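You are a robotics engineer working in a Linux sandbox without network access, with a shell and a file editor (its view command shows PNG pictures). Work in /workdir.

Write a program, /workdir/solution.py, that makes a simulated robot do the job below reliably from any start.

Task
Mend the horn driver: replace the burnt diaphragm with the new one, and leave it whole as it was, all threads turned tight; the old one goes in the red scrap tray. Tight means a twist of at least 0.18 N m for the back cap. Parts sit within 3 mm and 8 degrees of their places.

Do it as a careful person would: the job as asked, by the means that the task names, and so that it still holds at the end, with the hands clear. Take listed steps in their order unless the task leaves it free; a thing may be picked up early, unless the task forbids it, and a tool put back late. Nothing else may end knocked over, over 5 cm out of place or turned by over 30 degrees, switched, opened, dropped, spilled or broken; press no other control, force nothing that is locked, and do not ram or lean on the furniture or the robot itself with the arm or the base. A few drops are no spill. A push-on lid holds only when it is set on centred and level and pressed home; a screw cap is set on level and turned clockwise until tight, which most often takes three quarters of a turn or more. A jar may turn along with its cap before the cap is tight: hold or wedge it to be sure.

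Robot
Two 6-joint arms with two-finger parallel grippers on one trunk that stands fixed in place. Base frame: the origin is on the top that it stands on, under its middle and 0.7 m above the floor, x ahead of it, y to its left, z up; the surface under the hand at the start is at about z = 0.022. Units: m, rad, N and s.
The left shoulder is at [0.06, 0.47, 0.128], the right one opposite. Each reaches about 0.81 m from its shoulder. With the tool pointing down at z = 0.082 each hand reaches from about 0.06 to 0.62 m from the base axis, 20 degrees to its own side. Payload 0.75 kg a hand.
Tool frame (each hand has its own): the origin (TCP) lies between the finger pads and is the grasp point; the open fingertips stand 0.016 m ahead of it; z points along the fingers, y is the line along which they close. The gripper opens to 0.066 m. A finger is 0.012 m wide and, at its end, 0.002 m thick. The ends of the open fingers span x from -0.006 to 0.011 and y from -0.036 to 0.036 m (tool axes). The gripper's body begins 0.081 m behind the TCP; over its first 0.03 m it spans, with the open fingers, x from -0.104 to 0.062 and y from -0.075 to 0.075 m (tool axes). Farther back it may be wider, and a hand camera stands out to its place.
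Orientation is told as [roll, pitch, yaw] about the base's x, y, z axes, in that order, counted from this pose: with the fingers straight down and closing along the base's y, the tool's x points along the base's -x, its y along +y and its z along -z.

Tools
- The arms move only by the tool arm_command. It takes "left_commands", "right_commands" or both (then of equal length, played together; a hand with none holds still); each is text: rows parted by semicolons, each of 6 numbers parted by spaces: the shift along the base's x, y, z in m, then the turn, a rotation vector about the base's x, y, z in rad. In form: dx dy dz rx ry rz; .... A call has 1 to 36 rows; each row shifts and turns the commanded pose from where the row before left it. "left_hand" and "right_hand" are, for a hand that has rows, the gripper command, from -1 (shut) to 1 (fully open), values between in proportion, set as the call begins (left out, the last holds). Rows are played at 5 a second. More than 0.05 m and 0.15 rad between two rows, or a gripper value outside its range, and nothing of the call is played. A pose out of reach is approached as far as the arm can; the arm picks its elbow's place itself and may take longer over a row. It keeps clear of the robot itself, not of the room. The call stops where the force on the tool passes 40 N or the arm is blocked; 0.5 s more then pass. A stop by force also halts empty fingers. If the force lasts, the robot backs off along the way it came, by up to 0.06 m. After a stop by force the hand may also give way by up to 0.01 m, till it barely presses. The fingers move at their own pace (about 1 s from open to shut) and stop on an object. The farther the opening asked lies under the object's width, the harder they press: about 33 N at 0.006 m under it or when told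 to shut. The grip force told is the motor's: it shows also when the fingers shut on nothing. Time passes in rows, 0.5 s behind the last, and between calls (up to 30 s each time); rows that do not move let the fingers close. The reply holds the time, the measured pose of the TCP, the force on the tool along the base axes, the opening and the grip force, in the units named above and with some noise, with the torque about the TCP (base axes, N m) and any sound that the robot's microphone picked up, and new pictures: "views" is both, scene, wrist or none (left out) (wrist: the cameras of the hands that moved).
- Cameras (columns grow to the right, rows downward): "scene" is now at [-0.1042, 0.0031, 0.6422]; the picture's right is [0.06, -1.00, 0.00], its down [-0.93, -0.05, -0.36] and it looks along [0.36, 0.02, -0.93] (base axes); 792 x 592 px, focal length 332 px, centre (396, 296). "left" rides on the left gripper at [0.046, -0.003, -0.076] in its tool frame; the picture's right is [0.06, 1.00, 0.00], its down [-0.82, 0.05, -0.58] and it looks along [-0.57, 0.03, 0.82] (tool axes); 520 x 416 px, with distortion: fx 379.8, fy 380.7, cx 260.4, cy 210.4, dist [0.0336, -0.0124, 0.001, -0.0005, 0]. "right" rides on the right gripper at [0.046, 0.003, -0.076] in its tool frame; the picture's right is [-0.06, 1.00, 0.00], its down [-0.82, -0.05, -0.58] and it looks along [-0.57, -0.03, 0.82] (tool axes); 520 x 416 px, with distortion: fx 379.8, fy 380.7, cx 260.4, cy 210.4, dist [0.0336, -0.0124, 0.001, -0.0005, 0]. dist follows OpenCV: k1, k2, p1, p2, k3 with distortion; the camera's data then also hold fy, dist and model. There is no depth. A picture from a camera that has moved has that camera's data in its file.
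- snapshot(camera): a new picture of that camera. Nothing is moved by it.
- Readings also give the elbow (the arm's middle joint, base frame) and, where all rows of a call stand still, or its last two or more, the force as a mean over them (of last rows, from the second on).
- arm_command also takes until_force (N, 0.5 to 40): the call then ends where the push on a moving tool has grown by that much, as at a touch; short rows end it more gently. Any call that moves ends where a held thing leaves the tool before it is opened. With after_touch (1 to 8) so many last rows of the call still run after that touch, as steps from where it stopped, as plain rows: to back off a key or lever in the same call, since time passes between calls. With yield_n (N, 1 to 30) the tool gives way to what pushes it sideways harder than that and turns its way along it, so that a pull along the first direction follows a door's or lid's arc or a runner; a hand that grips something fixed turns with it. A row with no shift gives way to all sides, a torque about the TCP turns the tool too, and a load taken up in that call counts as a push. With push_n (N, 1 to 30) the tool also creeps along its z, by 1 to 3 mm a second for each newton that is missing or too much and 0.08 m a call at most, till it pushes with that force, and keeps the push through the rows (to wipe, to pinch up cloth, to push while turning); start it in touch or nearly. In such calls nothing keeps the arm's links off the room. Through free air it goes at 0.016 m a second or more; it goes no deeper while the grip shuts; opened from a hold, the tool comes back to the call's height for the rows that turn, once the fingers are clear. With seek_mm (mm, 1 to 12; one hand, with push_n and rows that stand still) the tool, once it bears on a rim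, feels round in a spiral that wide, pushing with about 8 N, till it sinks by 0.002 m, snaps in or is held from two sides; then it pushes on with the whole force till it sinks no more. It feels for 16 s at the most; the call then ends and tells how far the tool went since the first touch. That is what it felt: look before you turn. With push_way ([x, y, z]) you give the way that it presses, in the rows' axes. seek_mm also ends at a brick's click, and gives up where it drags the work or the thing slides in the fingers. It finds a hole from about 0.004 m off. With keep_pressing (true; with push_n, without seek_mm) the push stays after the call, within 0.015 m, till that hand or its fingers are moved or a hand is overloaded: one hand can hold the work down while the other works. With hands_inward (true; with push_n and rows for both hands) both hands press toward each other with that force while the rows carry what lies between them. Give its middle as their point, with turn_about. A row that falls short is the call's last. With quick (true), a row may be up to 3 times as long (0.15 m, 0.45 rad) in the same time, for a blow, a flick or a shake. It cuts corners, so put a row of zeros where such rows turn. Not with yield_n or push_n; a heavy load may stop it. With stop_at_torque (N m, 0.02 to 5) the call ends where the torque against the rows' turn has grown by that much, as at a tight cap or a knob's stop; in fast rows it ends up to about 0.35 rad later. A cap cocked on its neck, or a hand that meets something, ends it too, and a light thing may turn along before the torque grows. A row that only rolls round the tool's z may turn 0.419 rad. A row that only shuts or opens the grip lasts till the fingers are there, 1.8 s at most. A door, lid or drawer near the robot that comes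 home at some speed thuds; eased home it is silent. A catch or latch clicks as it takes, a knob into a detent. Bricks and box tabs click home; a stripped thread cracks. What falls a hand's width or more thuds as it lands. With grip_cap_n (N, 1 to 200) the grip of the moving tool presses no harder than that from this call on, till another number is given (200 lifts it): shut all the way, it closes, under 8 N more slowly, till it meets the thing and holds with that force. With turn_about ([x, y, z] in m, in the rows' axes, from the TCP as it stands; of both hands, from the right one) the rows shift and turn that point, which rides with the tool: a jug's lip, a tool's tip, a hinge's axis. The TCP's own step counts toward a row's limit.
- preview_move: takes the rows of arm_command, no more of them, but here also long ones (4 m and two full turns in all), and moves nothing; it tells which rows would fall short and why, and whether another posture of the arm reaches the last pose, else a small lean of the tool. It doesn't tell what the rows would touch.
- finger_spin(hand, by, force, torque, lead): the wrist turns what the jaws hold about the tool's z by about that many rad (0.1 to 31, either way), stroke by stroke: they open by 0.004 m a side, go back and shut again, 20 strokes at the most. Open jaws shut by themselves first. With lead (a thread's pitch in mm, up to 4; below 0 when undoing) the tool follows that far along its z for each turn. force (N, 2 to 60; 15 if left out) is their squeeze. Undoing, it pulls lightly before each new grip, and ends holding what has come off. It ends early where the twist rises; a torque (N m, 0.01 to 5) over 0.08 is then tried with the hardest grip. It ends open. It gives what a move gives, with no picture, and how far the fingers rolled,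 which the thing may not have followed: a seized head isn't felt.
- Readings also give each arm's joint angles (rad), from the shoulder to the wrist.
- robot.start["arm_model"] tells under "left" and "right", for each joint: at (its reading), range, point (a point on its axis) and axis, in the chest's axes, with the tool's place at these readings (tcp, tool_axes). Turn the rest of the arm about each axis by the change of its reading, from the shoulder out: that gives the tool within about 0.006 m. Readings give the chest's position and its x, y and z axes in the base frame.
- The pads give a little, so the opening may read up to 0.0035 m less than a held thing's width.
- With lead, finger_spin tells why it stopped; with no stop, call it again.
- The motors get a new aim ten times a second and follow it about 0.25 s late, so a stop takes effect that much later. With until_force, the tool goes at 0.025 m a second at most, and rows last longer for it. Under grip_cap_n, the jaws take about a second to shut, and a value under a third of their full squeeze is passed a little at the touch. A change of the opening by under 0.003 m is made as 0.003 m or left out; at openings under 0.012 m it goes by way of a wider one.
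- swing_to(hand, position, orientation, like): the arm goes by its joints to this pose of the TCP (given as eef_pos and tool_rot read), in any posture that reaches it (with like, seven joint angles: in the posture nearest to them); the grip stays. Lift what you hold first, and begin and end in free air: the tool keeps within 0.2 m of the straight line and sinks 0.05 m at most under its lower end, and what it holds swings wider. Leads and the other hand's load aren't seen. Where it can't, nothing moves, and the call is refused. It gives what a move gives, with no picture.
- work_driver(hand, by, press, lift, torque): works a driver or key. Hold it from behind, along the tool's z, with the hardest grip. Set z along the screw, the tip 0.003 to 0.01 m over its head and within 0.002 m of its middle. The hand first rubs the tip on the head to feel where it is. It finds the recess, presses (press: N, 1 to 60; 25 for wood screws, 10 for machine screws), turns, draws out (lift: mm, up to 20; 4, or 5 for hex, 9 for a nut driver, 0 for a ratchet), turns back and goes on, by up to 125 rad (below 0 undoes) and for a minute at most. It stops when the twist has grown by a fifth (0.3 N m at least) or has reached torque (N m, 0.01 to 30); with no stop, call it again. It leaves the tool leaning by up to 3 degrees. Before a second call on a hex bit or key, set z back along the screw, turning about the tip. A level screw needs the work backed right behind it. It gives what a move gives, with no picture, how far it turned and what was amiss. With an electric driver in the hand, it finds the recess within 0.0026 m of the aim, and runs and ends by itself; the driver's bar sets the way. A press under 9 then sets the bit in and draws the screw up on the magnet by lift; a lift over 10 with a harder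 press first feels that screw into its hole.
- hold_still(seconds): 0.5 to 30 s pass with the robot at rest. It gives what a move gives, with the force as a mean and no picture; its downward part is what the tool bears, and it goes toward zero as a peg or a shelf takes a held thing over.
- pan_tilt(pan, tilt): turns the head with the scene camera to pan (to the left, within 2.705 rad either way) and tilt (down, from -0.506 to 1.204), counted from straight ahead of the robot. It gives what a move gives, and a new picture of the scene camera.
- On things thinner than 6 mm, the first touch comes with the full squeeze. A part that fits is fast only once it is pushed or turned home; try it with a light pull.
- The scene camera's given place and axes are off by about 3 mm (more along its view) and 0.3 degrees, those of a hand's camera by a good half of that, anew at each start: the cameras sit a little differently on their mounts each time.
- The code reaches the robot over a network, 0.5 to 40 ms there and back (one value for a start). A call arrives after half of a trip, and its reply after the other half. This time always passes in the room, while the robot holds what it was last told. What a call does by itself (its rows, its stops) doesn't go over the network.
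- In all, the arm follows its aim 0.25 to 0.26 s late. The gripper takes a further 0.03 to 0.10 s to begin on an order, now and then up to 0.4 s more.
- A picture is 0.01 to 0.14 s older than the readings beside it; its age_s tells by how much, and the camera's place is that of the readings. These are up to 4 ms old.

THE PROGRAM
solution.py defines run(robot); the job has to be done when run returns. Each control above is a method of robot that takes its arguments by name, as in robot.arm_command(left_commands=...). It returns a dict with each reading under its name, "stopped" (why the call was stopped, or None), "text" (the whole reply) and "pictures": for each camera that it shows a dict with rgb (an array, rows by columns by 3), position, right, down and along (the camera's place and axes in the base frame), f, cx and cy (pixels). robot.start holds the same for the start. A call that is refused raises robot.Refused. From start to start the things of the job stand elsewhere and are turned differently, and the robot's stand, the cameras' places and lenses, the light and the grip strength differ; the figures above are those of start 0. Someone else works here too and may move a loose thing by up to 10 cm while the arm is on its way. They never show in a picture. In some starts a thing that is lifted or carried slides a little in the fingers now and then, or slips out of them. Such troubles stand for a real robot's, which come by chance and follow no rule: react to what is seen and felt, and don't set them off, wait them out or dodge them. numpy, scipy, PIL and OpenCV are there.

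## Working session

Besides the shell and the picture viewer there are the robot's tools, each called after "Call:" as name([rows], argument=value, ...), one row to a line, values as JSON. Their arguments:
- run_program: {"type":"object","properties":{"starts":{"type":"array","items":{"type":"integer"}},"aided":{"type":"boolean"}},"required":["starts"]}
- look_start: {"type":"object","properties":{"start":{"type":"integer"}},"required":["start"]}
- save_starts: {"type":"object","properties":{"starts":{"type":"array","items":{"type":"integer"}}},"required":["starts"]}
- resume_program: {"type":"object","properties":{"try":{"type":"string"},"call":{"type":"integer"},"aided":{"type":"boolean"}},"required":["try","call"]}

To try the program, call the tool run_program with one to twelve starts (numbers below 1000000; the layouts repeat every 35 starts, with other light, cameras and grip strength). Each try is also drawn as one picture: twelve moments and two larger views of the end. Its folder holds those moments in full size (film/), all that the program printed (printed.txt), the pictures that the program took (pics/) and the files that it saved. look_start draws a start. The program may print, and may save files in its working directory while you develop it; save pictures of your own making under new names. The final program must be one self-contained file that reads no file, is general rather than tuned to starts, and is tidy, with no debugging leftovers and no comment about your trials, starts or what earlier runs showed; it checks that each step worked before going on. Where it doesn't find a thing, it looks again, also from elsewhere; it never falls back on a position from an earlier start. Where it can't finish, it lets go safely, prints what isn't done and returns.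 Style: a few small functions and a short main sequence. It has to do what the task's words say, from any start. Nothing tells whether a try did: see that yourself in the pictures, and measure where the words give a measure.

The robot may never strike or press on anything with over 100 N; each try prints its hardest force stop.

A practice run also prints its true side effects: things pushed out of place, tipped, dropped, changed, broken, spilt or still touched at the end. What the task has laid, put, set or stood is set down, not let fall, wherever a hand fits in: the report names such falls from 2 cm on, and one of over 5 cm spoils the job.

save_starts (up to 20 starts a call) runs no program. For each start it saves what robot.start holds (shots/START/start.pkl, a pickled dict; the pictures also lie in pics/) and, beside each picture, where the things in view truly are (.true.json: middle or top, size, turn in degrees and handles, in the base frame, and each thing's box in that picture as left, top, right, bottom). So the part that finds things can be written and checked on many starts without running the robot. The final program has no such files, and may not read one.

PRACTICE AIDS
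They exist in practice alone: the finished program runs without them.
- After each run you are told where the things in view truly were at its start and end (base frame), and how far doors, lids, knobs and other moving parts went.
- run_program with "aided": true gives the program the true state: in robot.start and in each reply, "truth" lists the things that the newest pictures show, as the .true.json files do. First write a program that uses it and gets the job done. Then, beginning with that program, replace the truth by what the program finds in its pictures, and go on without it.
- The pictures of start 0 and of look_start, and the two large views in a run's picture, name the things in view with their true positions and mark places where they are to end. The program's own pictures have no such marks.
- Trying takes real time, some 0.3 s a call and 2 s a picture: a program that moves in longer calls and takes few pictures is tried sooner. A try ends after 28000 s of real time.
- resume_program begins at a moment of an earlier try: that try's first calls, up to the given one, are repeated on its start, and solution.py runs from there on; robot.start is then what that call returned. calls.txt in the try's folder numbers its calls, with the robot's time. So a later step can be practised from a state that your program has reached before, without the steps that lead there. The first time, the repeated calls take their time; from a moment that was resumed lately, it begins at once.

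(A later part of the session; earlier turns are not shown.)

```bash
cd /workdir; cat src/5_job.py src/9_debug.py; cat dev/drop.sh dev/ev.sh dev/lib.py dev/sub.py
```

```text
# ---------------------------------------------------------------- the job

LEAD = 0.002 / (2 * np.pi)      # the cap's thread, m per rad
STROKE = 5.2                    # what the wrist turns in one grip, rad
CAP_HOME = 0.045                # height of the cap's rim when it is screwed down
TIGHT = 0.25                    # twist from which on the cap counts as tight, N m
HEAD_POSES = (0.0, 1.2), (0.2, 1.1), (-0.2, 1.1)
REACH = 0.56                    # how far from its shoulder an arm works
TRIES = 8
HAND = hand_points()
TURNS = np.arange(-8, 8) * np.pi / 8


def grip_pose(part, pose, yaw, pitch=0.0, above=0.0):
    """Where the tool takes a part, pitched about the line of the grip; it follows only a clear lean of the part."""
    side, height = part.grip
    base = frame(pose[:3, 3] + (0, 0, above), lean_of(pose) * (norm(lean_of(pose)) > 0.08))
    return base @ upright(z=height - 0.008, yaw=yaw) @ frame(turn=(0, pitch, 0)) @ frame((side, 0, 0.008)) @ DOWN


class Job:
    def __init__(self, robot):
        self.robot = robot
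        self.left, self.right = Arm(robot, "left"), Arm(robot, "right")
        self.arm = self.right               # the arm at work; the other one is parked
        self.first_view = self.overview = self.driver = self.tray = self.parts_tray = None
        self.stack = {BURNT, RING, CAP}     # parts that sit on the driver
        self.screwed = True                 # whether the cap is on its thread
        self.lying = {}                     # poses of the loose parts, by name
        self.part = self.held = None        # the part in hand and its pose in the tool's frame
        self.tried = []                     # poses of the tool that led to no grip
        self.misses = 0                     # searches that found nothing; the next one looks from another side

    # -- what is where

    def seat_of(self, part):
        return self.driver @ upright(z=part.seat)

    def pose_of(self, part):
        return self.seat_of(part) if part in self.stack else self.lying[part.name]

    def others(self, part):
        return [pose for name, pose in self.lying.items() if name != part.name]

    def in_hand(self):
        return self.arm.pose @ self.held

    def on_driver(self, pose, within=0.045):
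        return norm(gap(pose, self.driver)[:2]) < within

    def forget(self, part):
        self.stack.discard(part)
        self.lying.pop(part.name, None)

    def note(self, part, pose):
        """Record a part as seen: on its seat, or loose."""
        miss = gap(pose, self.seat_of(part))
        turned = part.period and abs(wrapped(yaw_of(pose) - yaw_of(self.driver), part.period)) > 0.15
        self.forget(part)
        if norm(miss[:2]) < 0.002 and miss[2] < 0.0025 and norm(lean_of(pose)) < 0.06 and not turned:
            self.stack.add(part)
        else:
            self.lying[part.name] = pose

    def gripping(self, part):
        return abs(self.arm.width - part.width) < 0.004

    def room(self, points, part):
        """How far points are from the things on the bench, but for one part."""
        from_driver = beside(points, self.driver)
        things = [(BACK_ROW - points[..., 0], BACK_HEIGHT),
                  (beside(points, upright()) - 0.05, 1.0),
                  (beside(points, self.driver, PLATE), 0.013), (from_driver - 0.043, 0.044), (from_driver - 0.028, PIN_TOP),
                  (abs(beside(points, self.tray, TRAY_HALF)) - 0.002, TRAY_HEIGHT),
                  (abs(beside(points, self.parts_tray, 0.083)) - 0.003, 0.013),
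                  *((beside(points, pose) - CAP.radius, CAP.height) for pose in self.others(part))]
        return np.min([np.maximum(aside, points[..., 2] - height) for aside, height in things], axis=0)

    def merit(self, part, goal):
        """How well the open hand fits in at this pose of the tool."""
        tried = any(norm(gap(goal, pose) * [40, 40, 40, 1, 1, 1]) < 0.7 for pose in self.tried)
        return min(self.room(carried(goal, HAND), part).min(), 0.008) - 0.02 * tried + self.arm.at_ease(goal)

    def best_grip(self, part, pose):
        """The tool's turn against a part, and its pitch: as usual, or as near to that as there is room."""
        usual = self.arm.work_yaw(pose, part is not CAP) - yaw_of(pose)
        if self.on_driver(pose) and not part.tilt and norm(lean_of(pose)) < 0.25:
            return usual, 0.0
        on_side = 0 < part.tilt < np.pi
        usual, wind_up = usual * (not on_side), 0.6 * (part.tilt == np.pi)

        def merit(grip):
            turn, pitch = grip
            effort = 0.002 * abs(turn - usual) + 0.02 * abs(pitch - wind_up) + 0.004 * (part.period and abs(np.sin(turn)) > 0.1)
            if part.period:
                effort -= self.arm.at_ease(grip_pose(part, self.seat_of(part), yaw_of(self.driver) + turn))
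            goal = grip_pose(part, pose, yaw_of(pose) + turn, pitch)
            return self.merit(part, goal) - effort - 0.02 * abs(goal[2, 1])

        return max(product(usual + TURNS[::8 if on_side else 1], (wind_up, 0.0, -0.3, 0.3)), key=merit)

    def free_spot(self):
        """A roomy place on the bare bench, beyond the driver if there is one."""
        bare = distance_transform_edt(np.pad(bare_wood(self.first_view), 1))[1:-1, 1:-1] * CELL
        room = np.min([bare, self.room(bench_at(0), self.part), self.room(bench_at(0.08), self.part) - 0.03], axis=0)
        room[norm(BENCH - self.arm.shoulder, axis=-1) > REACH - 0.015] = -1
        wish = frame(self.driver[:3, 3] + (0.1, 0.03 if self.part is CAP else 0.08 * self.arm.outward, 0))
        return bench_at(0).reshape(-1, 3)[(np.minimum(room, 0.04) - 0.1 * distance_from(wish)).argmax()]

    # -- looking

    def survey(self):
        """Clear the head's view and find the driver and the scrap tray."""
        self.left.park()
        self.right.park()
        for pan, tilt in HEAD_POSES:
            self.overview = View(self.robot.pan_tilt(pan=pan, tilt=tilt)["pictures"]["scene"])
            driver, match = find_driver(self.overview)
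            log('scene driver', ps(driver), match)
            if match > 0.5:
                if self.driver is None:
                    self.first_view = self.overview
                    self.parts_tray = find_box(self.overview, GREY, 0.085, 0.013)
                    self.lying[NEW.name] = next(likely_places(likeness(self.overview, NEW), self.parts_tray, [driver]))
                self.driver, self.tray = driver, find_box(self.overview, RED, TRAY_HALF, TRAY_HEIGHT)
                return
        raise Trouble("the driver is nowhere to be seen")

    def use(self, arm):
        (self.right if arm is self.left else self.left).park()
        self.arm = arm
        return arm

    def arm_for(self, pose):
        return self.use(self.right if norm(pose[:2, 3] - self.right.shoulder) < REACH else self.left)

    def past_hand(self, view):
        """The view with the part in hand masked out."""
        if not self.part:
            return view
        return view.without(carried(self.in_hand(), cylinder(self.part.radius + 0.001, 0, self.part.wall)))

    def see_driver(self, first=False):
        """Take a wrist picture and correct the arm's readings by the driver in it."""
        view = self.arm.look()
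        top = (0.031, 0.082) if CAP in self.stack else (0.025, 0.054 + 0.01 * len(self.stack))
        seen, match = fit_driver(self.past_hand(view), self.driver, 0.025 if first else 0.005, top, 0.1 if first else 0.003)
        if match < 0.5:
            raise Trouble("the driver is not where it was")
        self.arm.correct(seen, self.driver)
        view.pose = self.driver @ inv(seen) @ view.pose
        return view

    def over_driver(self):
        self.arm.go_over(upright(*self.driver[:2, 3], 0.165, self.arm.easy_yaw(self.driver)) @ DOWN, 0.16)
        return self.see_driver(first=True)

    def see(self, view, part, pose, reach=0.004, **slack):
        pose, match = fit_part(view, part, pose, reach, **slack)
        if match < 0.55:
            raise Trouble(f"the {part.name} is not where it should be")
        return pose

    def check_hold(self, view):
        """Learn how the part sits in the fingers now."""
        if not self.gripping(self.part):
            raise Trouble(f"the {self.part.name} has slipped out")
        pose, match = fit_part(view, self.part, self.in_hand(), 0.006, tilt=0.04)
        if match < 0.65:
            pose = next(fits_askew(view, self.part, self.in_hand(), 0.008), pose if match > 0.55 else None)
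        if pose is None:
            raise Trouble(f"the {self.part.name} sits badly in the fingers")
        self.held = inv(self.arm.pose) @ pose

    def sightings(self, part, place):
        """Look down on a place from the wrist; gives the ways and poses in which the part may lie there."""
        arm, on_driver = self.arm_for(place), self.on_driver(place)
        guess = self.seat_of(part) if on_driver else upright(*place[:2, 3], 0.002, yaw_of(place))
        yaw = arm.easy_yaw(guess) if self.misses % 2 else arm.work_yaw(guess)
        arm.go_over(upright(*guess[:2, 3], 0.15 + 0.03 * on_driver, yaw) @ frame((-0.035, 0, 0)) @ DOWN, 0.16)
        view = self.see_driver(first=True) if on_driver else arm.look()
        for pose in fits_askew(view, part, guess, 0.035):
            yield FLIPPED if part is NEW and not face_up(view, pose) else part, pose
        yield from fits_tumbled(view, part, guess, 0.035)

    def find(self, part):
        """Look for a part where it was last, then wherever the head sees its like; tells how it lies."""
        last, others = self.pose_of(part), self.others(part)
        score = likeness(self.overview, part) - 0.8 * likeness(self.first_view, part)
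        for place in (last, *likely_places(score, last, [self.driver, *others]), self.driver):
            for found, pose in self.sightings(part, placed(last, place[:3, 3])):
                buried = self.on_driver(pose, 0.01) and pose[2, 3] < part.seat - part.height / 3
                if not buried and all(norm(gap(pose, other)[:2]) > 0.02 for other in others):
                    self.forget(part)
                    self.note(found, pose)
                    return found
        self.misses += 1
        raise Trouble(f"the {part.name} is nowhere to be seen")

    # -- taking and setting down

    def reach_for(self, part):
        """Bring the open fingers round a part by sight; tells the part's pose."""
        pose = self.pose_of(part)
        arm, on_driver = self.arm_for(pose), self.on_driver(pose)

        def look_from(above, reach):
            goal = grip_pose(part, pose, yaw_of(pose) + turn, pitch, above)
            arm.go_over(goal, 0.15) if above else arm.settle(goal)
            view = self.see_driver(first=reach > 0.01) if on_driver else arm.look()
            if part in self.stack:
                self.see(view, part, pose)
            else:
                self.lying[part.name] = self.see(view, part, pose, reach, depth=0.01, tilt=0.04)
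            return self.pose_of(part)

        clear = part.height - part.grip[1] + 0.029
        for _ in range(3):
            planned, (turn, pitch) = pose, self.best_grip(part, pose)
            log('   GRIP', round(wrapped(yaw_of(pose) + turn), 2), round(wrapped(turn), 2), pitch, round(self.merit(part, grip_pose(part, pose, yaw_of(pose) + turn, pitch)), 4))
            pose = look_from(clear + 0.04, 0.025)
            if norm(gap(pose, planned)[:2]) < 0.006 and abs(gap(pose, planned)[5]) < 0.2:
                break
        self.tried.append(grip_pose(part, pose, yaw_of(pose) + turn, pitch))
        for above in (clear, clear) if part.tilt else (clear, 0):
            pose = look_from(above, 0.004)
        arm.settle(grip_pose(part, pose, yaw_of(pose) + turn, pitch))
        return pose

    def take(self, part, pose):
        self.arm.grip(GRIP)
        if not self.gripping(part):
            raise Trouble(f"missed the {part.name}")
        self.forget(part)
        self.part, self.held, self.tried = part, inv(self.arm.pose) @ pose, []

    def pick(self, part):
        """Grip a part and lift it clear; on the driver, a light pull first tells whether it is free."""
        if part is CAP and self.screwed:
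            self.unscrew()
        pose = self.reach_for(part)
        self.take(part, pose)
        for height in (0.008, PIN_TOP + 0.007 - pose[2, 3]) if self.on_driver(pose) else (0.03,):
            self.arm.lift(height)
            if self.arm.load > 10:
                self.screwed = part is CAP and self.on_driver(pose)
                self.let_go(pose)
                raise Trouble(f"the {part.name} is stuck")
        if not part.tilt:
            self.check_hold(self.arm.look())

    def carry(self, place):
        """Bring the part in hand, level, to just above a place, turned so that the hand has room there."""
        usual = self.arm.work_yaw(frame(place)) + yaw_of(self.in_hand()) - self.arm.yaw()
        yaw = max(usual + TURNS, key=lambda yaw: self.merit(self.part, upright(*place, yaw) @ inv(self.held)) - 0.002 * abs(yaw - usual))
        goal = upright(*place, yaw) @ inv(self.held)
        log('   CARRY', mm(place), round(yaw_of(goal), 2), round(self.merit(self.part, goal), 4))
        self.arm.go_over(frame((0, 0, 0.03)) @ goal, PIN_TOP + 0.018 + goal[2, 3] - place[2])

    def lower(self, pose, pace=0.005):
        self.arm.move(frame((0, 0, -0.001)) @ pose @ inv(self.held), pace)

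    def let_go(self, pose):
        """Lower the part in hand to this pose, open and rise."""
        self.lower(pose)
        self.arm.grip(min(self.part.width + 0.014, OPEN))
        self.lying[self.part.name], self.part = pose, None
        self.arm.lift(0.035)
        self.arm.grip(OPEN)

    def set_down(self, part, place):
        self.let_go(upright(*place, yaw_of(self.in_hand())))
        self.lying[part.name] = self.see(self.arm.look(), part, self.lying[part.name], 0.01, depth=0.01, tilt=0.04)

    def set_aside(self, part):
        self.pick(part)
        spot = self.free_spot()
        self.carry(spot)
        self.check_hold(self.arm.look())
        self.set_down(part, spot)

    def scrap(self, part):
        self.pick(part)
        self.carry(carried(self.tray, (0, 0, TRAY_FLOOR)))
        view = self.arm.look()
        self.check_hold(view)
        tray, match = fit_tray(self.past_hand(view), self.tray)
        log('   TRAY', match, mm(gap(tray, self.tray)))
        if match < 0.7:
            raise Trouble("the scrap tray is not where it was")
        self.set_down(part, carried(tray, (0, 0, TRAY_FLOOR)))

    # -- putting together

    def line_up(self, target):
        """Hold the part just above the pins, straight over its seat."""
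        hover = placed(target, (*target[:2, 3], PIN_TOP + 0.006))
        for _ in range(5):
            self.arm.settle(hover @ inv(self.held))
            self.check_hold(self.see_driver())
            miss = gap(hover, self.in_hand())
            log('   LINEUP', mm(miss))
            if norm(miss[:2]) < 0.0008 and abs(miss[5]) < 0.02:
                return

    def slide_on(self, target):
        """Lower the part onto its seat; tells whether it got past the tips of the pins."""
        for _ in range(2):
            self.lower(target, 0.003)
            self.check_hold(self.see_driver())
            height = self.in_hand()[2, 3]
            log('   DOWN', mm(gap(target, self.in_hand())))
            if not target[2, 3] + 0.002 < height < PIN_TOP - 0.002:
                break
        return height < PIN_TOP - 0.002

    def seat(self, part):
        self.pick(part)
        arm = self.arm
        turn = yaw_of(self.driver) if part.period else arm.work_yaw(self.driver) + yaw_of(self.in_hand()) - arm.yaw()
        target = upright(*self.driver[:2, 3], part.seat, turn)
        arm.go_over(upright(*self.driver[:2, 3], 0.1, turn) @ inv(self.held), 0.12)
        self.check_hold(self.see_driver(first=True))
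        for _ in range(4):
            self.line_up(target)
            if self.slide_on(target):
                break
            arm.lift(0.012)
        else:
            raise Trouble(f"the {part.name} does not go on")
        self.part = None
        self.stack.add(part)
        arm.grip(OPEN)
        arm.lift(0.025)
        pose = self.see(self.see_driver(), part, target, tilt=0.05)
        log('   SEATED', mm(gap(target, pose)))
        self.note(part, pose)
        if part not in self.stack:
            raise Trouble(f"the {part.name} does not sit right")

    # -- the thread

    def cap_height(self, guess):
        return self.see(self.see_driver(), CAP, self.driver @ upright(z=guess))[2, 3]

    def over_cap(self, wrist):
        """Bring the open fingers over the cap with the wrist wound up; tells the yaw and the height of the cap's rim."""
        arm = self.use(self.right)
        height = self.see(self.over_driver(), CAP, self.driver @ upright(z=(CAP_HOME + CAP.seat) / 2))[2, 3]
        arm.roll(wrist)
        yaw = arm.yaw()
        arm.settle(grip_pose(CAP, self.driver @ upright(z=height), yaw, above=0.025), 3)
        return yaw, height

    def take_cap(self, yaw, height):
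        """Grip the cap on the driver's axis; tells the height of its rim."""
        height = self.cap_height(height)
        self.arm.settle(grip_pose(CAP, self.driver @ upright(z=height), yaw))
        self.arm.grip(GRIP)
        if not self.gripping(CAP):
            raise Trouble("missed the back cap")
        log('   CAP', height)
        return height

    def unscrew(self):
        """Turn the cap, stroke by stroke, until its height tells that the thread has run out."""
        arm = self.use(self.right)
        yaw, height = self.over_cap(-STROKE / 2)
        for _ in range(8):
            height = self.take_cap(yaw, height)
            to_go = (CAP.seat - height) / LEAD
            arm.roll(np.clip(to_go + 2, 1, STROKE))
            arm.grip(OPEN)
            if to_go < STROKE - 1:
                self.screwed = False
                return arm.lift(0.02)
            arm.roll(-STROKE)
        raise Trouble("the back cap does not come loose")

    def tighten_stroke(self, free):
        """One stroke, fast for the angle that is surely free and then feeling for the stop; tells whether it came."""
        arm = self.arm
        arm.bear(0.002)
        if free > 0.3:
            arm.roll(-free, -free * LEAD, stop_at_torque=0.3)
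        for _ in range(70):
            if arm.torque > TIGHT or arm.wrist(arm.pose) < 0.15 - STROKE / 2:
                break
            arm.roll(-0.12 if arm.torque < TIGHT / 2 else -0.05)
        tight = arm.torque > TIGHT
        if tight and arm.torque < TIGHT + 0.15:
            arm.roll(-0.06)
        arm.bear(0)
        arm.grip(OPEN)
        return tight

    def screw_on(self, cap):
        if not self.screwed:
            self.seat(cap)
        yaw, height = self.over_cap(STROKE / 2)
        for _ in range(7):
            height = self.take_cap(yaw, height)
            self.screwed = height < CAP.seat - 0.001
            if self.tighten_stroke(min((height - CAP_HOME) / LEAD - 1.5, STROKE)):
                if self.cap_height(height) < CAP_HOME + 0.0015:
                    return
                break
            self.arm.roll(STROKE / 2 - self.arm.wrist(self.arm.pose))
        self.set_aside(cap)
        raise Trouble("the back cap does not screw down")

    # -- when something goes wrong

    def turn_up(self, part, upright_part):
        """Lean the tool with a tumbled part and set it down as near to upright as there is room; from its rim it settles."""
        self.pick(part)
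        arm, spot = self.arm, frame(self.free_spot())
        if part.tilt == np.pi:
            self.held = self.held @ upright(yaw=arm.yaw() - yaw_of(self.in_hand()))

        def goal(tilt, yaw):
            roll_back = 0.025 * tilt * (tilt < 1)
            middle = spot @ upright(yaw=yaw) @ frame((roll_back, 0, tumbled(upright_part, tilt).middle), (0, tilt - part.tilt, 0))
            return middle @ upright(z=-part.middle) @ inv(self.held)

        def merit(way):
            return self.merit(part, goal(*way)) - 0.01 * way[0] + (carried(goal(*way), HAND[HAND[:, 2] < -0.02])[:, 2].min() > 0.01)

        sideways = arm.easy_yaw(spot) + TURNS[abs(np.sin(TURNS)) > 0.5]
        tilts = (0.3, 0.55) if upright_part is CAP else (0.55, 0.9)
        way = max(product((*tilts, np.pi / 2, part.tilt), sideways), key=merit)
        log('   TURN', mm(spot[:2, 3]), np.round(way, 2), merit(way))
        arm.go_over(frame((0, 0, 0.01)) @ goal(*way), 0.14)
        self.let_go(goal(*way) @ self.held)
        self.lying[part.name] = spot @ upright(yaw=way[1])

    def regain(self, part):
        """Find a part again after a mishap, and stand it up if it has tumbled."""
        for _ in range(6):
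            self.survey()
            self.arm_for(self.pose_of(part))
            self.over_driver()
            found = self.find(part)
            if found is part:
                return
            self.turn_up(found, part)
        raise Trouble(f"the {part.name} does not come upright")

    def free_hand(self):
        """Empty the hand: a part that is still in it is set down on the bench."""
        if self.part and self.gripping(self.part):
            spot = self.free_spot()
            self.carry(spot)
            self.let_go(upright(*spot, yaw_of(self.in_hand())))
        elif self.part:
            self.lying[self.part.name], self.part = self.in_hand(), None
        self.arm.grip(OPEN)

    def attempt(self, step, part):
        """Do a step; after a mishap, take stock and try again. Tells whether it was done."""
        for again in range(TRIES):
            try:
                if self.driver is None:
                    self.survey()
                elif again:
                    self.free_hand()
                    self.regain(part)
                step(part)
                return True
            except Trouble as trouble:
                print(f"{part.name}: {trouble}")
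                log('!! TROUBLE', trouble)
        return False

    def clear_hands(self):
        for step in (self.free_hand, self.left.park, self.right.park):
            try:
                step()
            except Trouble as trouble:
                print(f"While clearing the hands: {trouble}")


def run(robot):
    job = Job(robot)
    steps = [("take the back cap off", job.set_aside, CAP),
             ("take the clamp ring off", job.set_aside, RING),
             ("put the burnt diaphragm in the scrap tray", job.scrap, BURNT),
             ("fit the new diaphragm", job.seat, NEW),
             ("put the clamp ring back", job.seat, RING),
             ("screw the back cap on tight", job.screw_on, CAP)]
    while steps and job.attempt(*steps[0][1:]):
        print("Done:", steps.pop(0)[0])
    job.clear_hands()
    for name, _, _ in steps:
        print("Not done:", name)


# ================================================================ debugging harness (not part of the final program)
import pickle as _pk, time as _time
np.set_printoptions(suppress=True, linewidth=220, precision=4)
_S = dict(n=0, k=0, t=0, view=None, im=None, rec=[], truth={})
_f = None
def log(*a):
    global _f
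    if _f is None: _f = open('log.txt', 'w')
    print(*a, file=_f, flush=True)
def mm(v): return '[' + ' '.join(f'{1e3*x:.1f}' for x in v) + ']'
def ps(T): return mm(T[:3, 3]) + ' tilt' + mm(T[:2, 2] * np.sign(T[2, 2])) + f' yaw {yaw_of(T):.3f}'
class _Robot:
    def __init__(s, r): s.r = r; s.start = r.start; s.Refused = r.Refused
    def __getattr__(s, name):
        def call(**kw):
            o = getattr(s.r, name)(**kw); _S['n'] += 1; _S['t'] = o.get('clock', _S['t'])
            _S['rec'].append((_S['n'], name, kw, {k: v for k, v in o.items() if k not in ('pictures', 'truth')}))
            extra = [t for t in o['text'].split('\n') if not t.startswith(('left_', 'right_', 'chest', 'head pan', 'clock', 'left joints', 'right joints', 'truth'))]
            if name == 'arm_command':
                h = 'left' if 'left_commands' in kw else 'right'
                rows = np.array([r.split() for r in kw[h + '_commands'].split(';')], float); z = (Rotation.from_euler('xyz', o[h + '_tool_rot']).as_matrix() @ DOWN[:3, :3])[:2, 2]
                log(f"{_S['n']} {_S['t']:.0f}s {h[0]} d{mm(rows.sum(0))}", *[f'{k[-4:]}={v:.2f}' for k, v in kw.items() if 'commands' not in k], '->', mm(o[h + '_eef_pos']), mm(-z), o[h + '_tool_rot'][2],
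                    'F', *o[h + '_contact_force'], 'Mz', o[h + '_moment'][2], 'w', o[h + '_gripper_width'], o[h + '_grip_force'], o['stopped'] or '', *extra)
            elif name != 'snapshot': log(_S['n'], name, kw, o['stopped'], *extra)
            if isinstance(o.get('truth'), list):
                for t in o['truth']:
                    if any(k in t['name'] for k in ('diaphragm', 'back cap', 'clamp', 'magnet')):
                        v = (t.get('centre'), t.get('yaw'), t.get('tilt'))
                        if _S['truth'].get(t['name']) != v: _S['truth'][t['name']] = v; log('      T', t['name'], *v)
            return o
        return call
_view_init = View.__init__
def _vi(self, picture):
    _view_init(self, picture); self.pic = picture; self.n = _S['n']; self.raw = picture['rgb']; self.drawn = [None]
View.__init__ = _vi
_fit = fit
def fit(view, edges, pose, slack, reaches=(8, 5, 3, 2)):
    out, q = _fit(view, edges, pose, slack, reaches)
    if view.drawn[0] is None: view.drawn[0] = np.ascontiguousarray((255 * (view.raw[:, :, ::-1] / 255) ** .7).astype(np.uint8))
    at = edge_pixels(view, edges, out)[0]; hid = sample(view.hidden, at, 1) > 0
    for u, h in zip(np.round(at).astype(int), hid):
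        if not h and 0 <= u[0] < view.drawn[0].shape[1] and 0 <= u[1] < view.drawn[0].shape[0]: view.drawn[0][u[1], u[0]] = (0, 255, 0)
    cv2.imwrite(f'fit{view.n:03d}.png', view.drawn[0])
    return out, q
_fp, _fd = fit_part, fit_driver
def fit_part(view, part, pose, *a, **k):
    out, q = _fp(view, part, pose, *a, **k); log(f'   {view.n} see {part.name}{part.tilt or ""} q {q:.2f}', ps(out), 'moved', mm(gap(out, pose)[:3]))
    _pk.dump((part.name + str(part.tilt or ''), view.pic, view.pose, np.packbits(view.hidden), pose, a, k, out, q), open(f'see{view.n:03d}_{part.name[:3]}.pkl', 'wb')); return out, q
def fit_driver(view, pose, *a, **k):
    out, q = _fd(view, pose, *a, **k); log(f'   {view.n} see driver q {q:.2f}', ps(out), 'moved', mm(gap(out, pose)[:3]))
    _pk.dump(('driver', view.pic, view.pose, np.packbits(view.hidden), pose, a, k, out, q), open(f'see{view.n:03d}_dri.pkl', 'wb')); return out, q
def _trace(cls, name):
    f = getattr(cls, name)
    def g(self, *a, **k):
        log('##', name, *[(x.name + f' {x.tilt:.2f}' * (x.tilt > 0) if hasattr(x, 'name') else None) or (mm(x[:3, 3]) if np.ndim(x) == 2 else x) for x in a])
        return f(self, *a, **k)
    g.__name__ = name
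    setattr(cls, name, g)
if 'Job' in globals():
    for _n in ('survey', 'unscrew', 'pick', 'set_aside', 'scrap', 'seat', 'screw_on', 'free_hand', 'find', 'sightings', 'tighten_stroke', 'turn_up', 'regain'):
        if hasattr(Job, _n): _trace(Job, _n)
_settle = Arm.settle
def _st(self, goal, tries=6):
    _settle(self, goal, tries); log('   miss', mm(gap(goal, self.pose)), 'at', mm(self.pose[:3, 3]))
Arm.settle = _st
_survey = Job.survey
def _su(self):
    try: _survey(self)
    finally:
        if self.overview is not None: _pk.dump(self.overview.pic, open(f"scene{_S['n']:03d}.pkl", 'wb'))
Job.survey = _su
_run = run
def run(robot):
    try: _run(_Robot(robot))
    finally: _pk.dump((robot.start['arm_model'], _S['rec']), open('rec.pkl', 'wb'))
cd /workdir; (cat src/[1-5]_*.py src/9_debug.py dev/keys.py; echo "SEED=$1; PROB=$2"; cat dev/test_drop.py) > solution.py; python -c "import solution"
# events of a run
for d in /workdir/runs/$1_start*; do echo "== ${d##*/}"; grep -E '^## (sight|turn|scrap|seat|screw_on|set_aside)|!!|^ +T |GRIP|TURN' $d/log.txt | awk '/^ +T /{t[$2]=$0; if(after==1)last=$2; next} /STAGED/{after=1; print; next} /^## sight/{if(after){print t[last]; after=0}; printf "sight%s ", $(NF-2) $(NF-1); next} /GRIP/{printf "G(%s %s %.3f) ", $3,$4,$5; next} /^## /{printf "\n%s %s: ", $2, $3; next} /staged:/{next} {print}' | sed -E 's/tilt\[.*yaw.*//; s/; the commanded.*//; s/ +/ /g' | cut -c1-${2:-200}; echo; done
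import pickle, glob, numpy as np, cv2, sys, os
sys.path.insert(0,'/workdir/dev')
from mont import mont
np.set_printoptions(suppress=True, linewidth=220, precision=4)
def load(g, files='1234'):
    for k in files:
        for f in glob.glob(f'/workdir/src/{k}_*.py'): exec(compile(open(f).read(), f, 'exec'), g)
def mm(v): return '[' + ' '.join(f'{1e3*x:.1f}' for x in v) + ']'
def see(g, f):
    name,pic,pose,hid,prior,a,k,out,q = pickle.load(open(f,'rb'))
    v = g['View'](pic); v.pose = pose; v.hidden = np.unpackbits(hid)[:v.hidden.size].reshape(v.hidden.shape); v.raw=pic['rgb']
    return name,v,prior,a,k,out,q
def ortho(g, v, pose, z, half=0.03, px=0.0001):
    r=np.arange(-half,half,px); X,Y=np.meshgrid(r,-r)
    P=g['carried'](pose,np.dstack([X,Y,np.full(X.shape,z)]))
    uv=v.pixels(P).astype(np.float32)
    return cv2.remap(v.raw[:,:,::-1],uv[...,0],uv[...,1],cv2.INTER_CUBIC)
def grid(im, half=0.03, px=0.0001, step=0.005):
    im=im.copy(); o=im.copy()
    for t in np.arange(-half,half,step):
        k=int(round((t+half)/px)); cv2.line(o,(k,0),(k,im.shape[0]),(0,255,0),1); cv2.line(o,(0,k),(im.shape[1],k),(0,255,0),1)
    return cv2.addWeighted(im,0.8,o,0.2,0)
V,T,A,S,J,D=[f'/workdir/src/{n}' for n in ('1_vision.py','2_things.py','3_arm.py','4_scene.py','5_job.py','9_debug.py')]
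def sub(f, a, b):
    s=open(f).read(); assert s.count(a)==1, (f,a,s.count(a))
    open(f,'w').write(s.replace(a,b))
def cut(f, a, z, b):
    s=open(f).read(); i=s.index(a); j=s.index(z,i+1)
    open(f,'w').write(s[:i]+b+s[j:])
```

```bash
cd /workdir; grep -nE '^## |!!|^ +T |see back' runs/028_start8/log.txt | sed -n 1,200p | cut -c1-170 | awk 'NR>14' | head -150; ls runs/028_start8 | head -30
```

```text
66:   41 see back cap q 0.89 [143.1 3.4 49.9] tilt[0.8 -5.0] yaw -0.007 moved [-0.0 -0.1 1.5]
77:      T back cap [0.141, 0.0, 0.074] 18.0 1
79:      T back cap [0.14, 0.0, 0.073] 18.0 0
90:   58 see back cap q 0.90 [143.5 3.5 50.0] tilt[-0.4 7.4] yaw -0.007 moved [0.4 -0.0 -1.0]
95:   61 see back cap q 0.88 [143.6 3.6 50.6] tilt[0.5 4.0] yaw -0.007 moved [0.4 -0.0 -0.4]
99:   63 see back cap q 0.78 [143.5 3.5 50.9] tilt[0.5 2.7] yaw -0.007 moved [0.4 -0.0 -0.1]
104:      T back cap [0.14, 0.0, 0.074] 18.0 1
106:      T back cap [0.14, -0.001, 0.082] 18.0 1
108:      T back cap [0.141, 0.001, 0.106] 18.0 1
109:   69 see back cap q 0.86 [143.6 3.5 83.6] tilt[7.3 22.2] yaw -0.003 moved [-0.0 0.6 -0.0]
112:      T back cap [0.159, 0.006, 0.114] 20.0 0
113:!! STAGED DROP back cap [162.6 9.1 91.2] tilt[5.2 6.8] yaw 0.033
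115:      T back cap [0.224, 0.075, 0.023] 117.0 180
117:!! TROUBLE staged: the held thing left the tool
118:## free_hand
120:## regain back cap
121:## survey
126:      T clamp ring [0.14, 0.0, 0.069] -90.0 0
127:      T burnt diaphragm [0.14, 0.0, 0.059] -90.0 0
136:## find back cap
137:## sightings back cap [162.4 9.5 91.6]
145:   89 see back cap q 0.18 [162.9 -12.9 58.8] tilt[5.7 -33.8] yaw 0.004 moved [20.0 -16.5 7.8]
146:   89 see back cap q 0.25 [163.1 -20.0 69.5] tilt[35.2 58.3] yaw 0.005 moved [20.1 -23.6 8.5]
147:   89 see back cap q 0.21 [160.0 -1.3 49.9] tilt[33.8 -224.8] yaw 0.004 moved [17.1 -4.9 -1.1]
148:   89 see back cap q 0.19 [147.6 -14.5 50.8] tilt[232.2 -8.5] yaw 0.002 moved [4.6 -18.1 -0.2]
149:   89 see back cap q 0.07 [110.0 -8.0 52.9] tilt[-0.8 265.0] yaw 0.004 moved [-33.0 -11.6 1.9]
150:   89 see back cap q 0.16 [139.3 7.2 55.9] tilt[-186.8 -36.0] yaw 0.012 moved [-3.6 3.6 4.9]
151:   89 see back cap q 0.12 [115.2 14.3 64.8] tilt[6.1 -261.5] yaw 0.004 moved [-27.7 10.7 3.8]
152:   89 see back cap q 0.15 [132.7 45.7 52.2] tilt[190.7 -90.4] yaw -0.016 moved [-10.2 42.1 -8.8]
153:   89 see back cap q 0.13 [107.4 15.6 59.6] tilt[25.9 272.2] yaw 0.004 moved [-35.6 12.0 -1.4]
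154:   89 see back cap q 0.19 [145.0 5.6 66.8] tilt[-323.5 42.1] yaw -0.008 moved [2.1 2.0 5.8]
155:   89 see back cap q 0.17 [149.3 -1.3 49.3] tilt[47.0 -655.7] yaw 0.002 moved [6.3 -4.9 -1.7]
156:   89 see back cap q 0.12 [164.1 -23.4 22.9] tilt[443.0 -366.2] yaw -0.076 moved [21.1 -27.0 -28.1]
157:   89 see back cap q 0.12 [128.2 7.2 64.5] tilt[623.9 -116.7] yaw -0.070 moved [-14.7 3.6 13.5]
158:   89 see back cap q 0.12 [156.8 -23.3 55.1] tilt[345.4 486.4] yaw 0.145 moved [13.8 -27.0 4.1]
159:   89 see back cap q 0.12 [171.0 -11.5 67.1] tilt[-53.2 692.4] yaw -0.000 moved [28.1 -15.1 16.1]
160:   89 see back cap q 0.15 [120.0 31.6 22.0] tilt[-390.7 390.2] yaw -0.087 moved [-23.0 28.0 -29.0]
161:   89 see back cap q 0.17 [128.1 19.7 38.0] tilt[-475.9 66.6] yaw -0.033 moved [-14.8 16.1 -13.0]
162:   89 see back cap q 0.15 [173.4 -8.8 67.0] tilt[-398.3 -472.5] yaw 0.141 moved [30.4 -12.5 16.0]
163:   89 see back cap q 0.11 [171.6 -12.0 42.1] tilt[124.7 -599.6] yaw 0.004 moved [28.7 -15.6 -18.9]
164:   89 see back cap q 0.12 [132.4 -23.0 54.6] tilt[447.5 -459.1] yaw -0.131 moved [-10.5 -26.6 -6.4]
165:   89 see back cap q 0.19 [156.8 1.4 58.4] tilt[618.2 -94.1] yaw -0.055 moved [13.8 -2.2 -2.6]
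166:   89 see back cap q 0.14 [159.9 -23.0 70.7] tilt[435.6 449.8] yaw 0.130 moved [17.0 -26.7 9.7]
167:   89 see back cap q 0.13 [138.4 13.9 57.4] tilt[49.3 575.0] yaw 0.003 moved [-4.5 10.3 -3.6]
168:   89 see back cap q 0.18 [152.5 37.1 51.1] tilt[-401.4 332.1] yaw -0.057 moved [9.5 33.5 -9.9]
169:   89 see back cap q 0.15 [124.9 5.5 46.5] tilt[-625.1 94.8] yaw -0.056 moved [-18.0 1.9 -14.5]
170:   89 see back cap q 0.18 [172.4 -9.4 73.4] tilt[-322.3 -495.4] yaw 0.149 moved [29.5 -13.0 12.4]
171:   89 see back cap3.141592653589793 q 0.20 [168.7 6.7 45.3] tilt[4.5 -4.7] yaw 0.004 moved [25.7 3.1 -5.7]
172:   89 see back cap3.141592653589793 q 0.18 [168.5 6.7 44.3] tilt[7.9 -6.0] yaw 0.004 moved [-0.2 0.0 -1.1]
173:   89 see back cap2.17 q 0.23 [163.7 13.6 50.8] tilt[-0.2 0.8] yaw -1.090 moved [20.8 10.0 -0.2]
174:   89 see back cap2.17 q 0.24 [163.4 14.1 48.8] tilt[0.6 -0.9] yaw -1.119 moved [-0.3 0.5 -1.9]
175:   89 see back cap2.17 q 0.21 [164.9 11.9 43.6] tilt[0.9 -0.7] yaw -0.648 moved [22.0 8.3 -7.4]
176:   89 see back cap2.17 q 0.24 [164.6 11.7 42.4] tilt[3.4 -2.6] yaw -0.655 moved [-0.3 -0.2 -1.2]
177:   89 see back cap2.17 q 0.27 [143.4 5.5 51.3] tilt[3.6 -0.2] yaw -0.093 moved [0.5 1.9 0.3]
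178:   89 see back cap2.17 q 0.26 [143.2 5.6 50.7] tilt[7.4 -0.3] yaw -0.093 moved [-0.2 0.0 -0.7]
179:   89 see back cap2.17 q 0.27 [140.5 -1.9 53.1] tilt[-1.9 -0.6] yaw 0.436 moved [-2.4 -5.5 2.1]
180:   89 see back cap2.17 q 0.29 [141.0 -2.1 53.7] tilt[-3.9 -1.7] yaw 0.444 moved [0.4 -0.2 0.6]
181:   89 see back cap2.17 q 0.24 [141.8 -1.6 50.0] tilt[-0.1 0.7] yaw 0.930 moved [-1.2 -5.2 -1.0]
182:   89 see back cap2.17 q 0.24 [142.0 -3.5 51.4] tilt[-0.3 0.7] yaw 0.856 moved [0.2 -1.9 1.4]
183:   89 see back cap2.17 q 0.27 [165.9 11.1 45.0] tilt[-0.6 0.8] yaw 1.598 moved [23.0 7.5 -6.0]
184:   89 see back cap2.17 q 0.29 [165.8 11.3 43.2] tilt[-1.0 0.6] yaw 1.600 moved [-0.1 0.2 -1.8]
185:   89 see back cap2.17 q 0.18 [165.3 13.3 52.5] tilt[0.2 -1.2] yaw 2.024 moved [22.3 9.7 1.5]
186:   89 see back cap2.17 q 0.18 [165.8 12.3 53.5] tilt[0.0 -1.0] yaw 2.026 moved [0.5 -1.0 0.9]
187:   89 see back cap2.17 q 0.33 [143.6 0.3 49.0] tilt[-0.1 0.7] yaw 2.792 moved [0.6 -3.3 -2.0]
188:   89 see back cap2.17 q 0.33 [143.6 0.1 49.5] tilt[0.3 0.6] yaw 2.797 moved [0.1 -0.3 0.5]
189:   89 see back cap2.17 q 0.23 [169.1 10.7 49.3] tilt[1.0 0.3] yaw -3.069 moved [26.2 7.1 -1.7]
190:   89 see back cap2.17 q 0.12 [167.6 12.0 43.1] tilt[0.5 0.1] yaw -3.083 moved [-1.6 1.3 -6.2]
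191:   89 see back cap2.17 q 0.23 [155.9 -1.2 48.1] tilt[-2.9 -2.1] yaw -2.489 moved [12.9 -4.9 -2.9]
192:   89 see back cap2.17 q 0.27 [155.5 0.9 46.6] tilt[-5.7 -4.4] yaw -2.409 moved [-0.4 2.1 -1.5]
193:   89 see back cap2.17 q 0.18 [171.4 6.2 48.6] tilt[0.2 1.2] yaw -1.963 moved [28.4 2.6 -2.4]
194:   89 see back cap2.17 q 0.21 [168.8 9.5 50.4] tilt[-0.0 0.5] yaw -1.762 moved [-2.6 3.2 1.8]
195:   89 see back cap2.17 q 0.38 [166.1 11.9 51.2] tilt[0.2 6.3] yaw -1.596 moved [23.2 8.3 0.2]
196:   89 see back cap2.17 q 0.29 [166.1 12.2 51.6] tilt[0.2 13.1] yaw -1.589 moved [-0.0 0.2 0.3]
197:   89 see back cap1.5707963267948966 q 0.27 [141.5 2.2 49.5] tilt[1.2 -2.2] yaw -1.108 moved [-1.4 -1.5 -1.5]
198:   89 see back cap1.5707963267948966 q 0.26 [141.7 2.6 49.7] tilt[0.9 -1.4] yaw -1.102 moved [0.2 0.5 0.2]
199:   89 see back cap1.5707963267948966 q 0.31 [152.7 -2.9 52.2] tilt[-1.7 1.2] yaw -0.495 moved [9.7 -6.5 1.2]
200:   89 see back cap1.5707963267948966 q 0.30 [152.8 -3.2 52.8] tilt[-3.8 2.4] yaw -0.466 moved [0.1 -0.4 0.5]
201:   89 see back cap1.5707963267948966 q 0.47 [165.6 5.2 43.2] tilt[5.7 -0.3] yaw -0.005 moved [22.6 1.6 -7.8]
202:   89 see back cap1.5707963267948966 q 0.49 [165.4 5.7 41.8] tilt[13.4 -0.1] yaw -0.003 moved [-0.2 0.5 -1.3]
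203:   89 see back cap1.5707963267948966 q 0.27 [139.9 -4.4 54.3] tilt[0.8 0.5] yaw 0.501 moved [-3.1 -8.1 3.3]
204:   89 see back cap1.5707963267948966 q 0.27 [140.2 -5.0 55.8] tilt[2.2 1.6] yaw 0.524 moved [0.3 -0.6 1.5]
205:   89 see back cap1.5707963267948966 q 0.19 [170.6 -6.3 54.3] tilt[-1.0 -2.1] yaw 1.065 moved [27.6 -9.9 3.3]
206:   89 see back cap1.5707963267948966 q 0.17 [173.5 -8.9 59.2] tilt[-0.9 -1.9] yaw 1.043 moved [2.9 -2.7 4.9]
207:   89 see back cap1.5707963267948966 q 0.36 [165.9 -3.0 48.5] tilt[-0.1 -3.8] yaw 1.581 moved [22.9 -6.6 -2.5]
208:   89 see back cap1.5707963267948966 q 0.38 [165.9 -2.8 48.3] tilt[-0.2 -7.9] yaw 1.583 moved [0.0 0.2 -0.1]
209:   89 see back cap1.5707963267948966 q 0.19 [170.4 3.9 46.1] tilt[0.7 -1.2] yaw 2.063 moved [27.5 0.3 -4.9]
210:   89 see back cap1.5707963267948966 q 0.18 [167.2 4.3 40.5] tilt[1.6 -2.6] yaw 2.046 moved [-3.2 0.4 -5.6]
211:   89 see back cap1.5707963267948966 q 0.28 [151.0 -0.3 47.9] tilt[2.2 -1.3] yaw 2.528 moved [8.0 -3.9 -3.1]
212:   89 see back cap1.5707963267948966 q 0.28 [152.2 -0.9 47.9] tilt[2.7 -2.0] yaw 2.461 moved [1.2 -0.7 0.0]
213:   89 see back cap1.5707963267948966 q 0.60 [179.7 0.0 53.2] tilt[16.4 0.2] yaw -3.139 moved [36.7 -3.6 2.2]
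214:   89 see back cap1.5707963267948966 q 0.58 [179.5 0.4 52.5] tilt[27.7 0.3] yaw -3.139 moved [-0.2 0.4 -0.7]
215:   89 see back cap1.5707963267948966 q 0.23 [156.9 -25.7 54.5] tilt[1.9 1.1] yaw -2.548 moved [14.0 -29.3 3.5]
216:   89 see back cap1.5707963267948966 q 0.25 [157.3 -25.6 55.9] tilt[1.2 0.6] yaw -2.521 moved [0.3 0.0 1.4]
217:   89 see back cap1.5707963267948966 q 0.27 [151.0 10.3 47.8] tilt[0.5 1.1] yaw -2.063 moved [8.0 6.7 -3.2]
218:   89 see back cap1.5707963267948966 q 0.29 [150.1 10.5 46.6] tilt[-0.2 -0.2] yaw -2.020 moved [-1.0 0.2 -1.2]
219:   89 see back cap1.5707963267948966 q 0.29 [165.8 11.4 46.1] tilt[-0.1 -0.5] yaw -1.574 moved [22.8 7.8 -4.9]
220:   89 see back cap1.5707963267948966 q 0.31 [165.8 11.9 46.4] tilt[-0.1 -2.0] yaw -1.575 moved [0.0 0.5 0.3]
221:## sightings back cap [240.0 82.0 0.0]
229:   96 see back cap q 0.31 [231.6 79.9 -0.3] tilt[-76.0 10.8] yaw 0.041 moved [-8.4 -2.1 -2.3]
230:   96 see back cap q 0.28 [235.4 83.1 8.1] tilt[-30.9 -74.5] yaw 0.043 moved [-4.6 1.1 -3.9]
231:   96 see back cap q 0.28 [236.4 91.2 20.6] tilt[-15.8 -522.0] yaw 0.048 moved [-3.6 9.2 18.6]
232:   96 see back cap q 0.17 [240.0 87.7 9.7] tilt[209.7 33.9] yaw 0.048 moved [0.0 5.7 7.7]
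233:   96 see back cap q 0.20 [245.9 79.0 8.4] tilt[73.3 210.7] yaw 0.040 moved [5.9 -3.0 6.4]
234:   96 see back cap q 0.32 [235.5 81.4 4.6] tilt[-146.0 -122.4] yaw 0.065 moved [-4.5 -0.6 2.6]
235:   96 see back cap q 0.27 [236.4 91.5 21.2] tilt[-15.1 -526.7] yaw 0.048 moved [-3.6 9.5 9.2]
236:   96 see back cap q 0.21 [236.9 84.3 17.4] tilt[315.7 19.2] yaw 0.043 moved [-3.1 2.3 5.4]
237:   96 see back cap q 0.17 [251.3 78.8 13.0] tilt[-32.5 258.5] yaw 0.042 moved [11.3 -3.2 1.0]
238:   96 see back cap q 0.28 [235.9 80.7 5.5] tilt[-183.6 100.5] yaw 0.019 moved [-4.1 -1.3 -6.5]
239:   96 see back cap q 0.26 [232.2 85.2 11.4] tilt[67.7 -675.0] yaw 0.039 moved [-7.8 3.2 9.4]
240:   96 see back cap q 0.33 [223.9 83.9 2.9] tilt[543.1 -346.4] yaw -0.043 moved [-16.1 1.9 0.9]
241:   96 see back cap q 0.23 [224.6 81.6 11.2] tilt[579.3 39.1] yaw 0.051 moved [-15.4 -0.4 9.2]
242:   96 see back cap q 0.38 [225.5 74.3 11.1] tilt[451.6 415.3] yaw 0.139 moved [-14.5 -7.7 9.1]
243:   96 see back cap q 0.27 [234.6 69.5 10.1] tilt[-7.9 656.1] yaw 0.043 moved [-5.4 -12.5 8.1]
244:   96 see back cap q 0.17 [239.4 72.9 9.7] tilt[-302.1 479.5] yaw -0.099 moved [-0.6 -9.1 7.7]
245:   96 see back cap q 0.24 [237.1 46.0 -3.9] tilt[-530.0 -44.4] yaw 0.054 moved [-2.9 -36.0 -5.9]
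246:   96 see back cap q 0.17 [264.2 56.6 1.0] tilt[-424.6 -423.6] yaw 0.143 moved [24.2 -25.4 -1.0]
247:   96 see back cap q 0.28 [236.7 93.1 24.5] tilt[49.0 -592.2] yaw 0.042 moved [-3.3 11.1 12.5]
248:   96 see back cap q 0.17 [220.9 45.3 2.2] tilt[514.9 -436.0] yaw -0.097 moved [-19.1 -36.7 -9.8]
249:   96 see back cap q 0.25 [223.4 89.1 24.1] tilt[595.9 82.5] yaw 0.076 moved [-16.6 7.1 12.1]
250:   96 see back cap q 0.31 [227.3 76.3 15.1] tilt[451.2 366.9] yaw 0.111 moved [-12.7 -5.7 3.1]
251:   96 see back cap q 0.23 [234.5 69.7 10.3] tilt[-0.6 653.2] yaw 0.043 moved [-5.5 -12.3 -1.7]
252:   96 see back cap q 0.15 [247.9 75.9 18.2] tilt[-426.2 407.2] yaw -0.068 moved [7.9 -6.1 6.2]
253:   96 see back cap q 0.17 [244.7 56.4 14.4] tilt[-556.1 -73.9] yaw 0.071 moved [4.7 -25.6 2.4]
254:   96 see back cap q 0.27 [228.4 78.4 0.2] tilt[-413.3 -500.0] yaw 0.189 moved [-11.6 -3.6 -11.8]
255:   96 see back cap3.141592653589793 q 0.64 [232.8 82.6 -3.1] tilt[-16.7 -25.6] yaw 0.042 moved [-7.2 0.6 -5.1]
256:   96 see back cap3.141592653589793 q 0.68 [233.1 82.8 -3.5] tilt[-28.0 -36.1] yaw 0.042 moved [0.3 0.3 -0.4]
257:   96 see back cap2.17 q 0.38 [229.7 81.4 -6.0] tilt[-0.4 3.0] yaw -1.080 moved [-10.3 -0.6 -8.0]
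258:   96 see back cap2.17 q 0.39 [229.1 81.0 -6.7] tilt[-1.5 4.9] yaw -1.071 moved [-0.5 -0.3 -0.7]
259:   96 see back cap2.17 q 0.40 [225.1 79.1 0.2] tilt[2.3 -0.8] yaw -0.523 moved [-14.9 -2.9 -1.8]
260:   96 see back cap2.17 q 0.46 [225.1 79.6 0.5] tilt[5.1 -2.7] yaw -0.571 moved [-0.0 0.5 0.3]
261:   96 see back cap2.17 q 0.28 [241.2 85.6 2.8] tilt[0.9 -0.0] yaw -0.079 moved [1.2 3.6 0.8]
262:   96 see back cap2.17 q 0.33 [241.2 83.8 1.3] tilt[1.2 0.3] yaw -0.146 moved [0.0 -1.8 -1.5]
263:   96 see back cap2.17 q 0.26 [231.5 80.9 -6.0] tilt[-2.5 -1.9] yaw 0.605 moved [-8.5 -1.1 -8.0]
264:   96 see back cap2.17 q 0.32 [229.8 80.1 -9.2] tilt[-1.5 -1.0] yaw 0.637 moved [-1.6 -0.9 -3.2]
265:   96 see back cap2.17 q 0.37 [228.6 74.7 7.5] tilt[1.9 3.1] yaw 1.148 moved [-11.4 -7.3 5.5]
266:   96 see back cap2.17 q 0.36 [229.4 75.0 11.1] tilt[3.6 8.5] yaw 1.218 moved [0.9 0.3 3.5]
267:   96 see back cap2.17 q 0.34 [229.5 73.9 6.0] tilt[-0.1 3.8] yaw 1.639 moved [-10.5 -8.1 4.0]
268:   96 see back cap2.17 q 0.30 [230.3 74.4 8.8] tilt[-0.4 7.7] yaw 1.603 moved [0.8 0.5 2.8]
269:   96 see back cap2.17 q 0.38 [230.1 73.1 -0.7] tilt[-1.2 1.6] yaw 2.107 moved [-9.9 -8.9 -2.7]
270:   96 see back cap2.17 q 0.36 [230.0 72.9 -1.0] tilt[-2.7 3.2] yaw 2.081 moved [-0.1 -0.2 -0.3]
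271:   96 see back cap2.17 q 0.33 [237.4 81.5 -6.9] tilt[-0.2 0.3] yaw 2.779 moved [-2.6 -0.5 -8.9]
272:   96 see back cap2.17 q 0.39 [236.7 80.8 -9.8] tilt[-0.5 0.5] yaw 2.864 moved [-0.7 -0.7 -2.9]
273:   96 see back cap2.17 q 0.42 [233.8 86.2 2.3] tilt[-0.5 0.0] yaw -3.140 moved [-6.2 4.2 0.3]
274:   96 see back cap2.17 q 0.34 [233.4 83.5 -3.7] tilt[1.3 -0.3] yaw 3.097 moved [-0.4 -2.8 -5.9]
275:   96 see back cap2.17 q 0.48 [234.0 82.6 -0.6] tilt[-2.6 -2.0] yaw -2.542 moved [-6.0 0.6 -2.6]
276:   96 see back cap2.17 q 0.44 [234.0 82.6 -0.5] tilt[-4.4 -3.6] yaw -2.543 moved [0.0 0.1 0.1]
277:   96 see back cap2.17 q 0.58 [227.2 74.9 -1.5] tilt[-2.7 -1.4] yaw -2.214 moved [-12.8 -7.1 -3.5]
278:   96 see back cap2.17 q 0.61 [227.0 74.9 -2.1] tilt[-3.8 -2.3] yaw -2.233 moved [-0.2 -0.0 -0.6]
279:   96 see back cap2.17 q 0.37 [234.6 82.8 -4.8] tilt[0.4 2.5] yaw -1.506 moved [-5.4 0.8 -6.8]
280:   96 see back cap2.17 q 0.33 [234.0 82.2 -6.6] tilt[0.4 3.9] yaw -1.571 moved [-0.6 -0.6 -1.8]
calls.txt
film
film.png
fit006.png
fit012.png
fit017.png
fit024.png
fit030.png
fit041.png
fit058.png
fit061.png
fit063.png
fit069.png
fit077.png
fit083.png
fit089.png
fit096.png
fit103.png
fit107.png
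fit113.png
fit117.png
fit139.png
fit145.png
fit151.png
fit157.png
fit163.png
fit166.png
fit189.png
fit195.png
fit201.png
```

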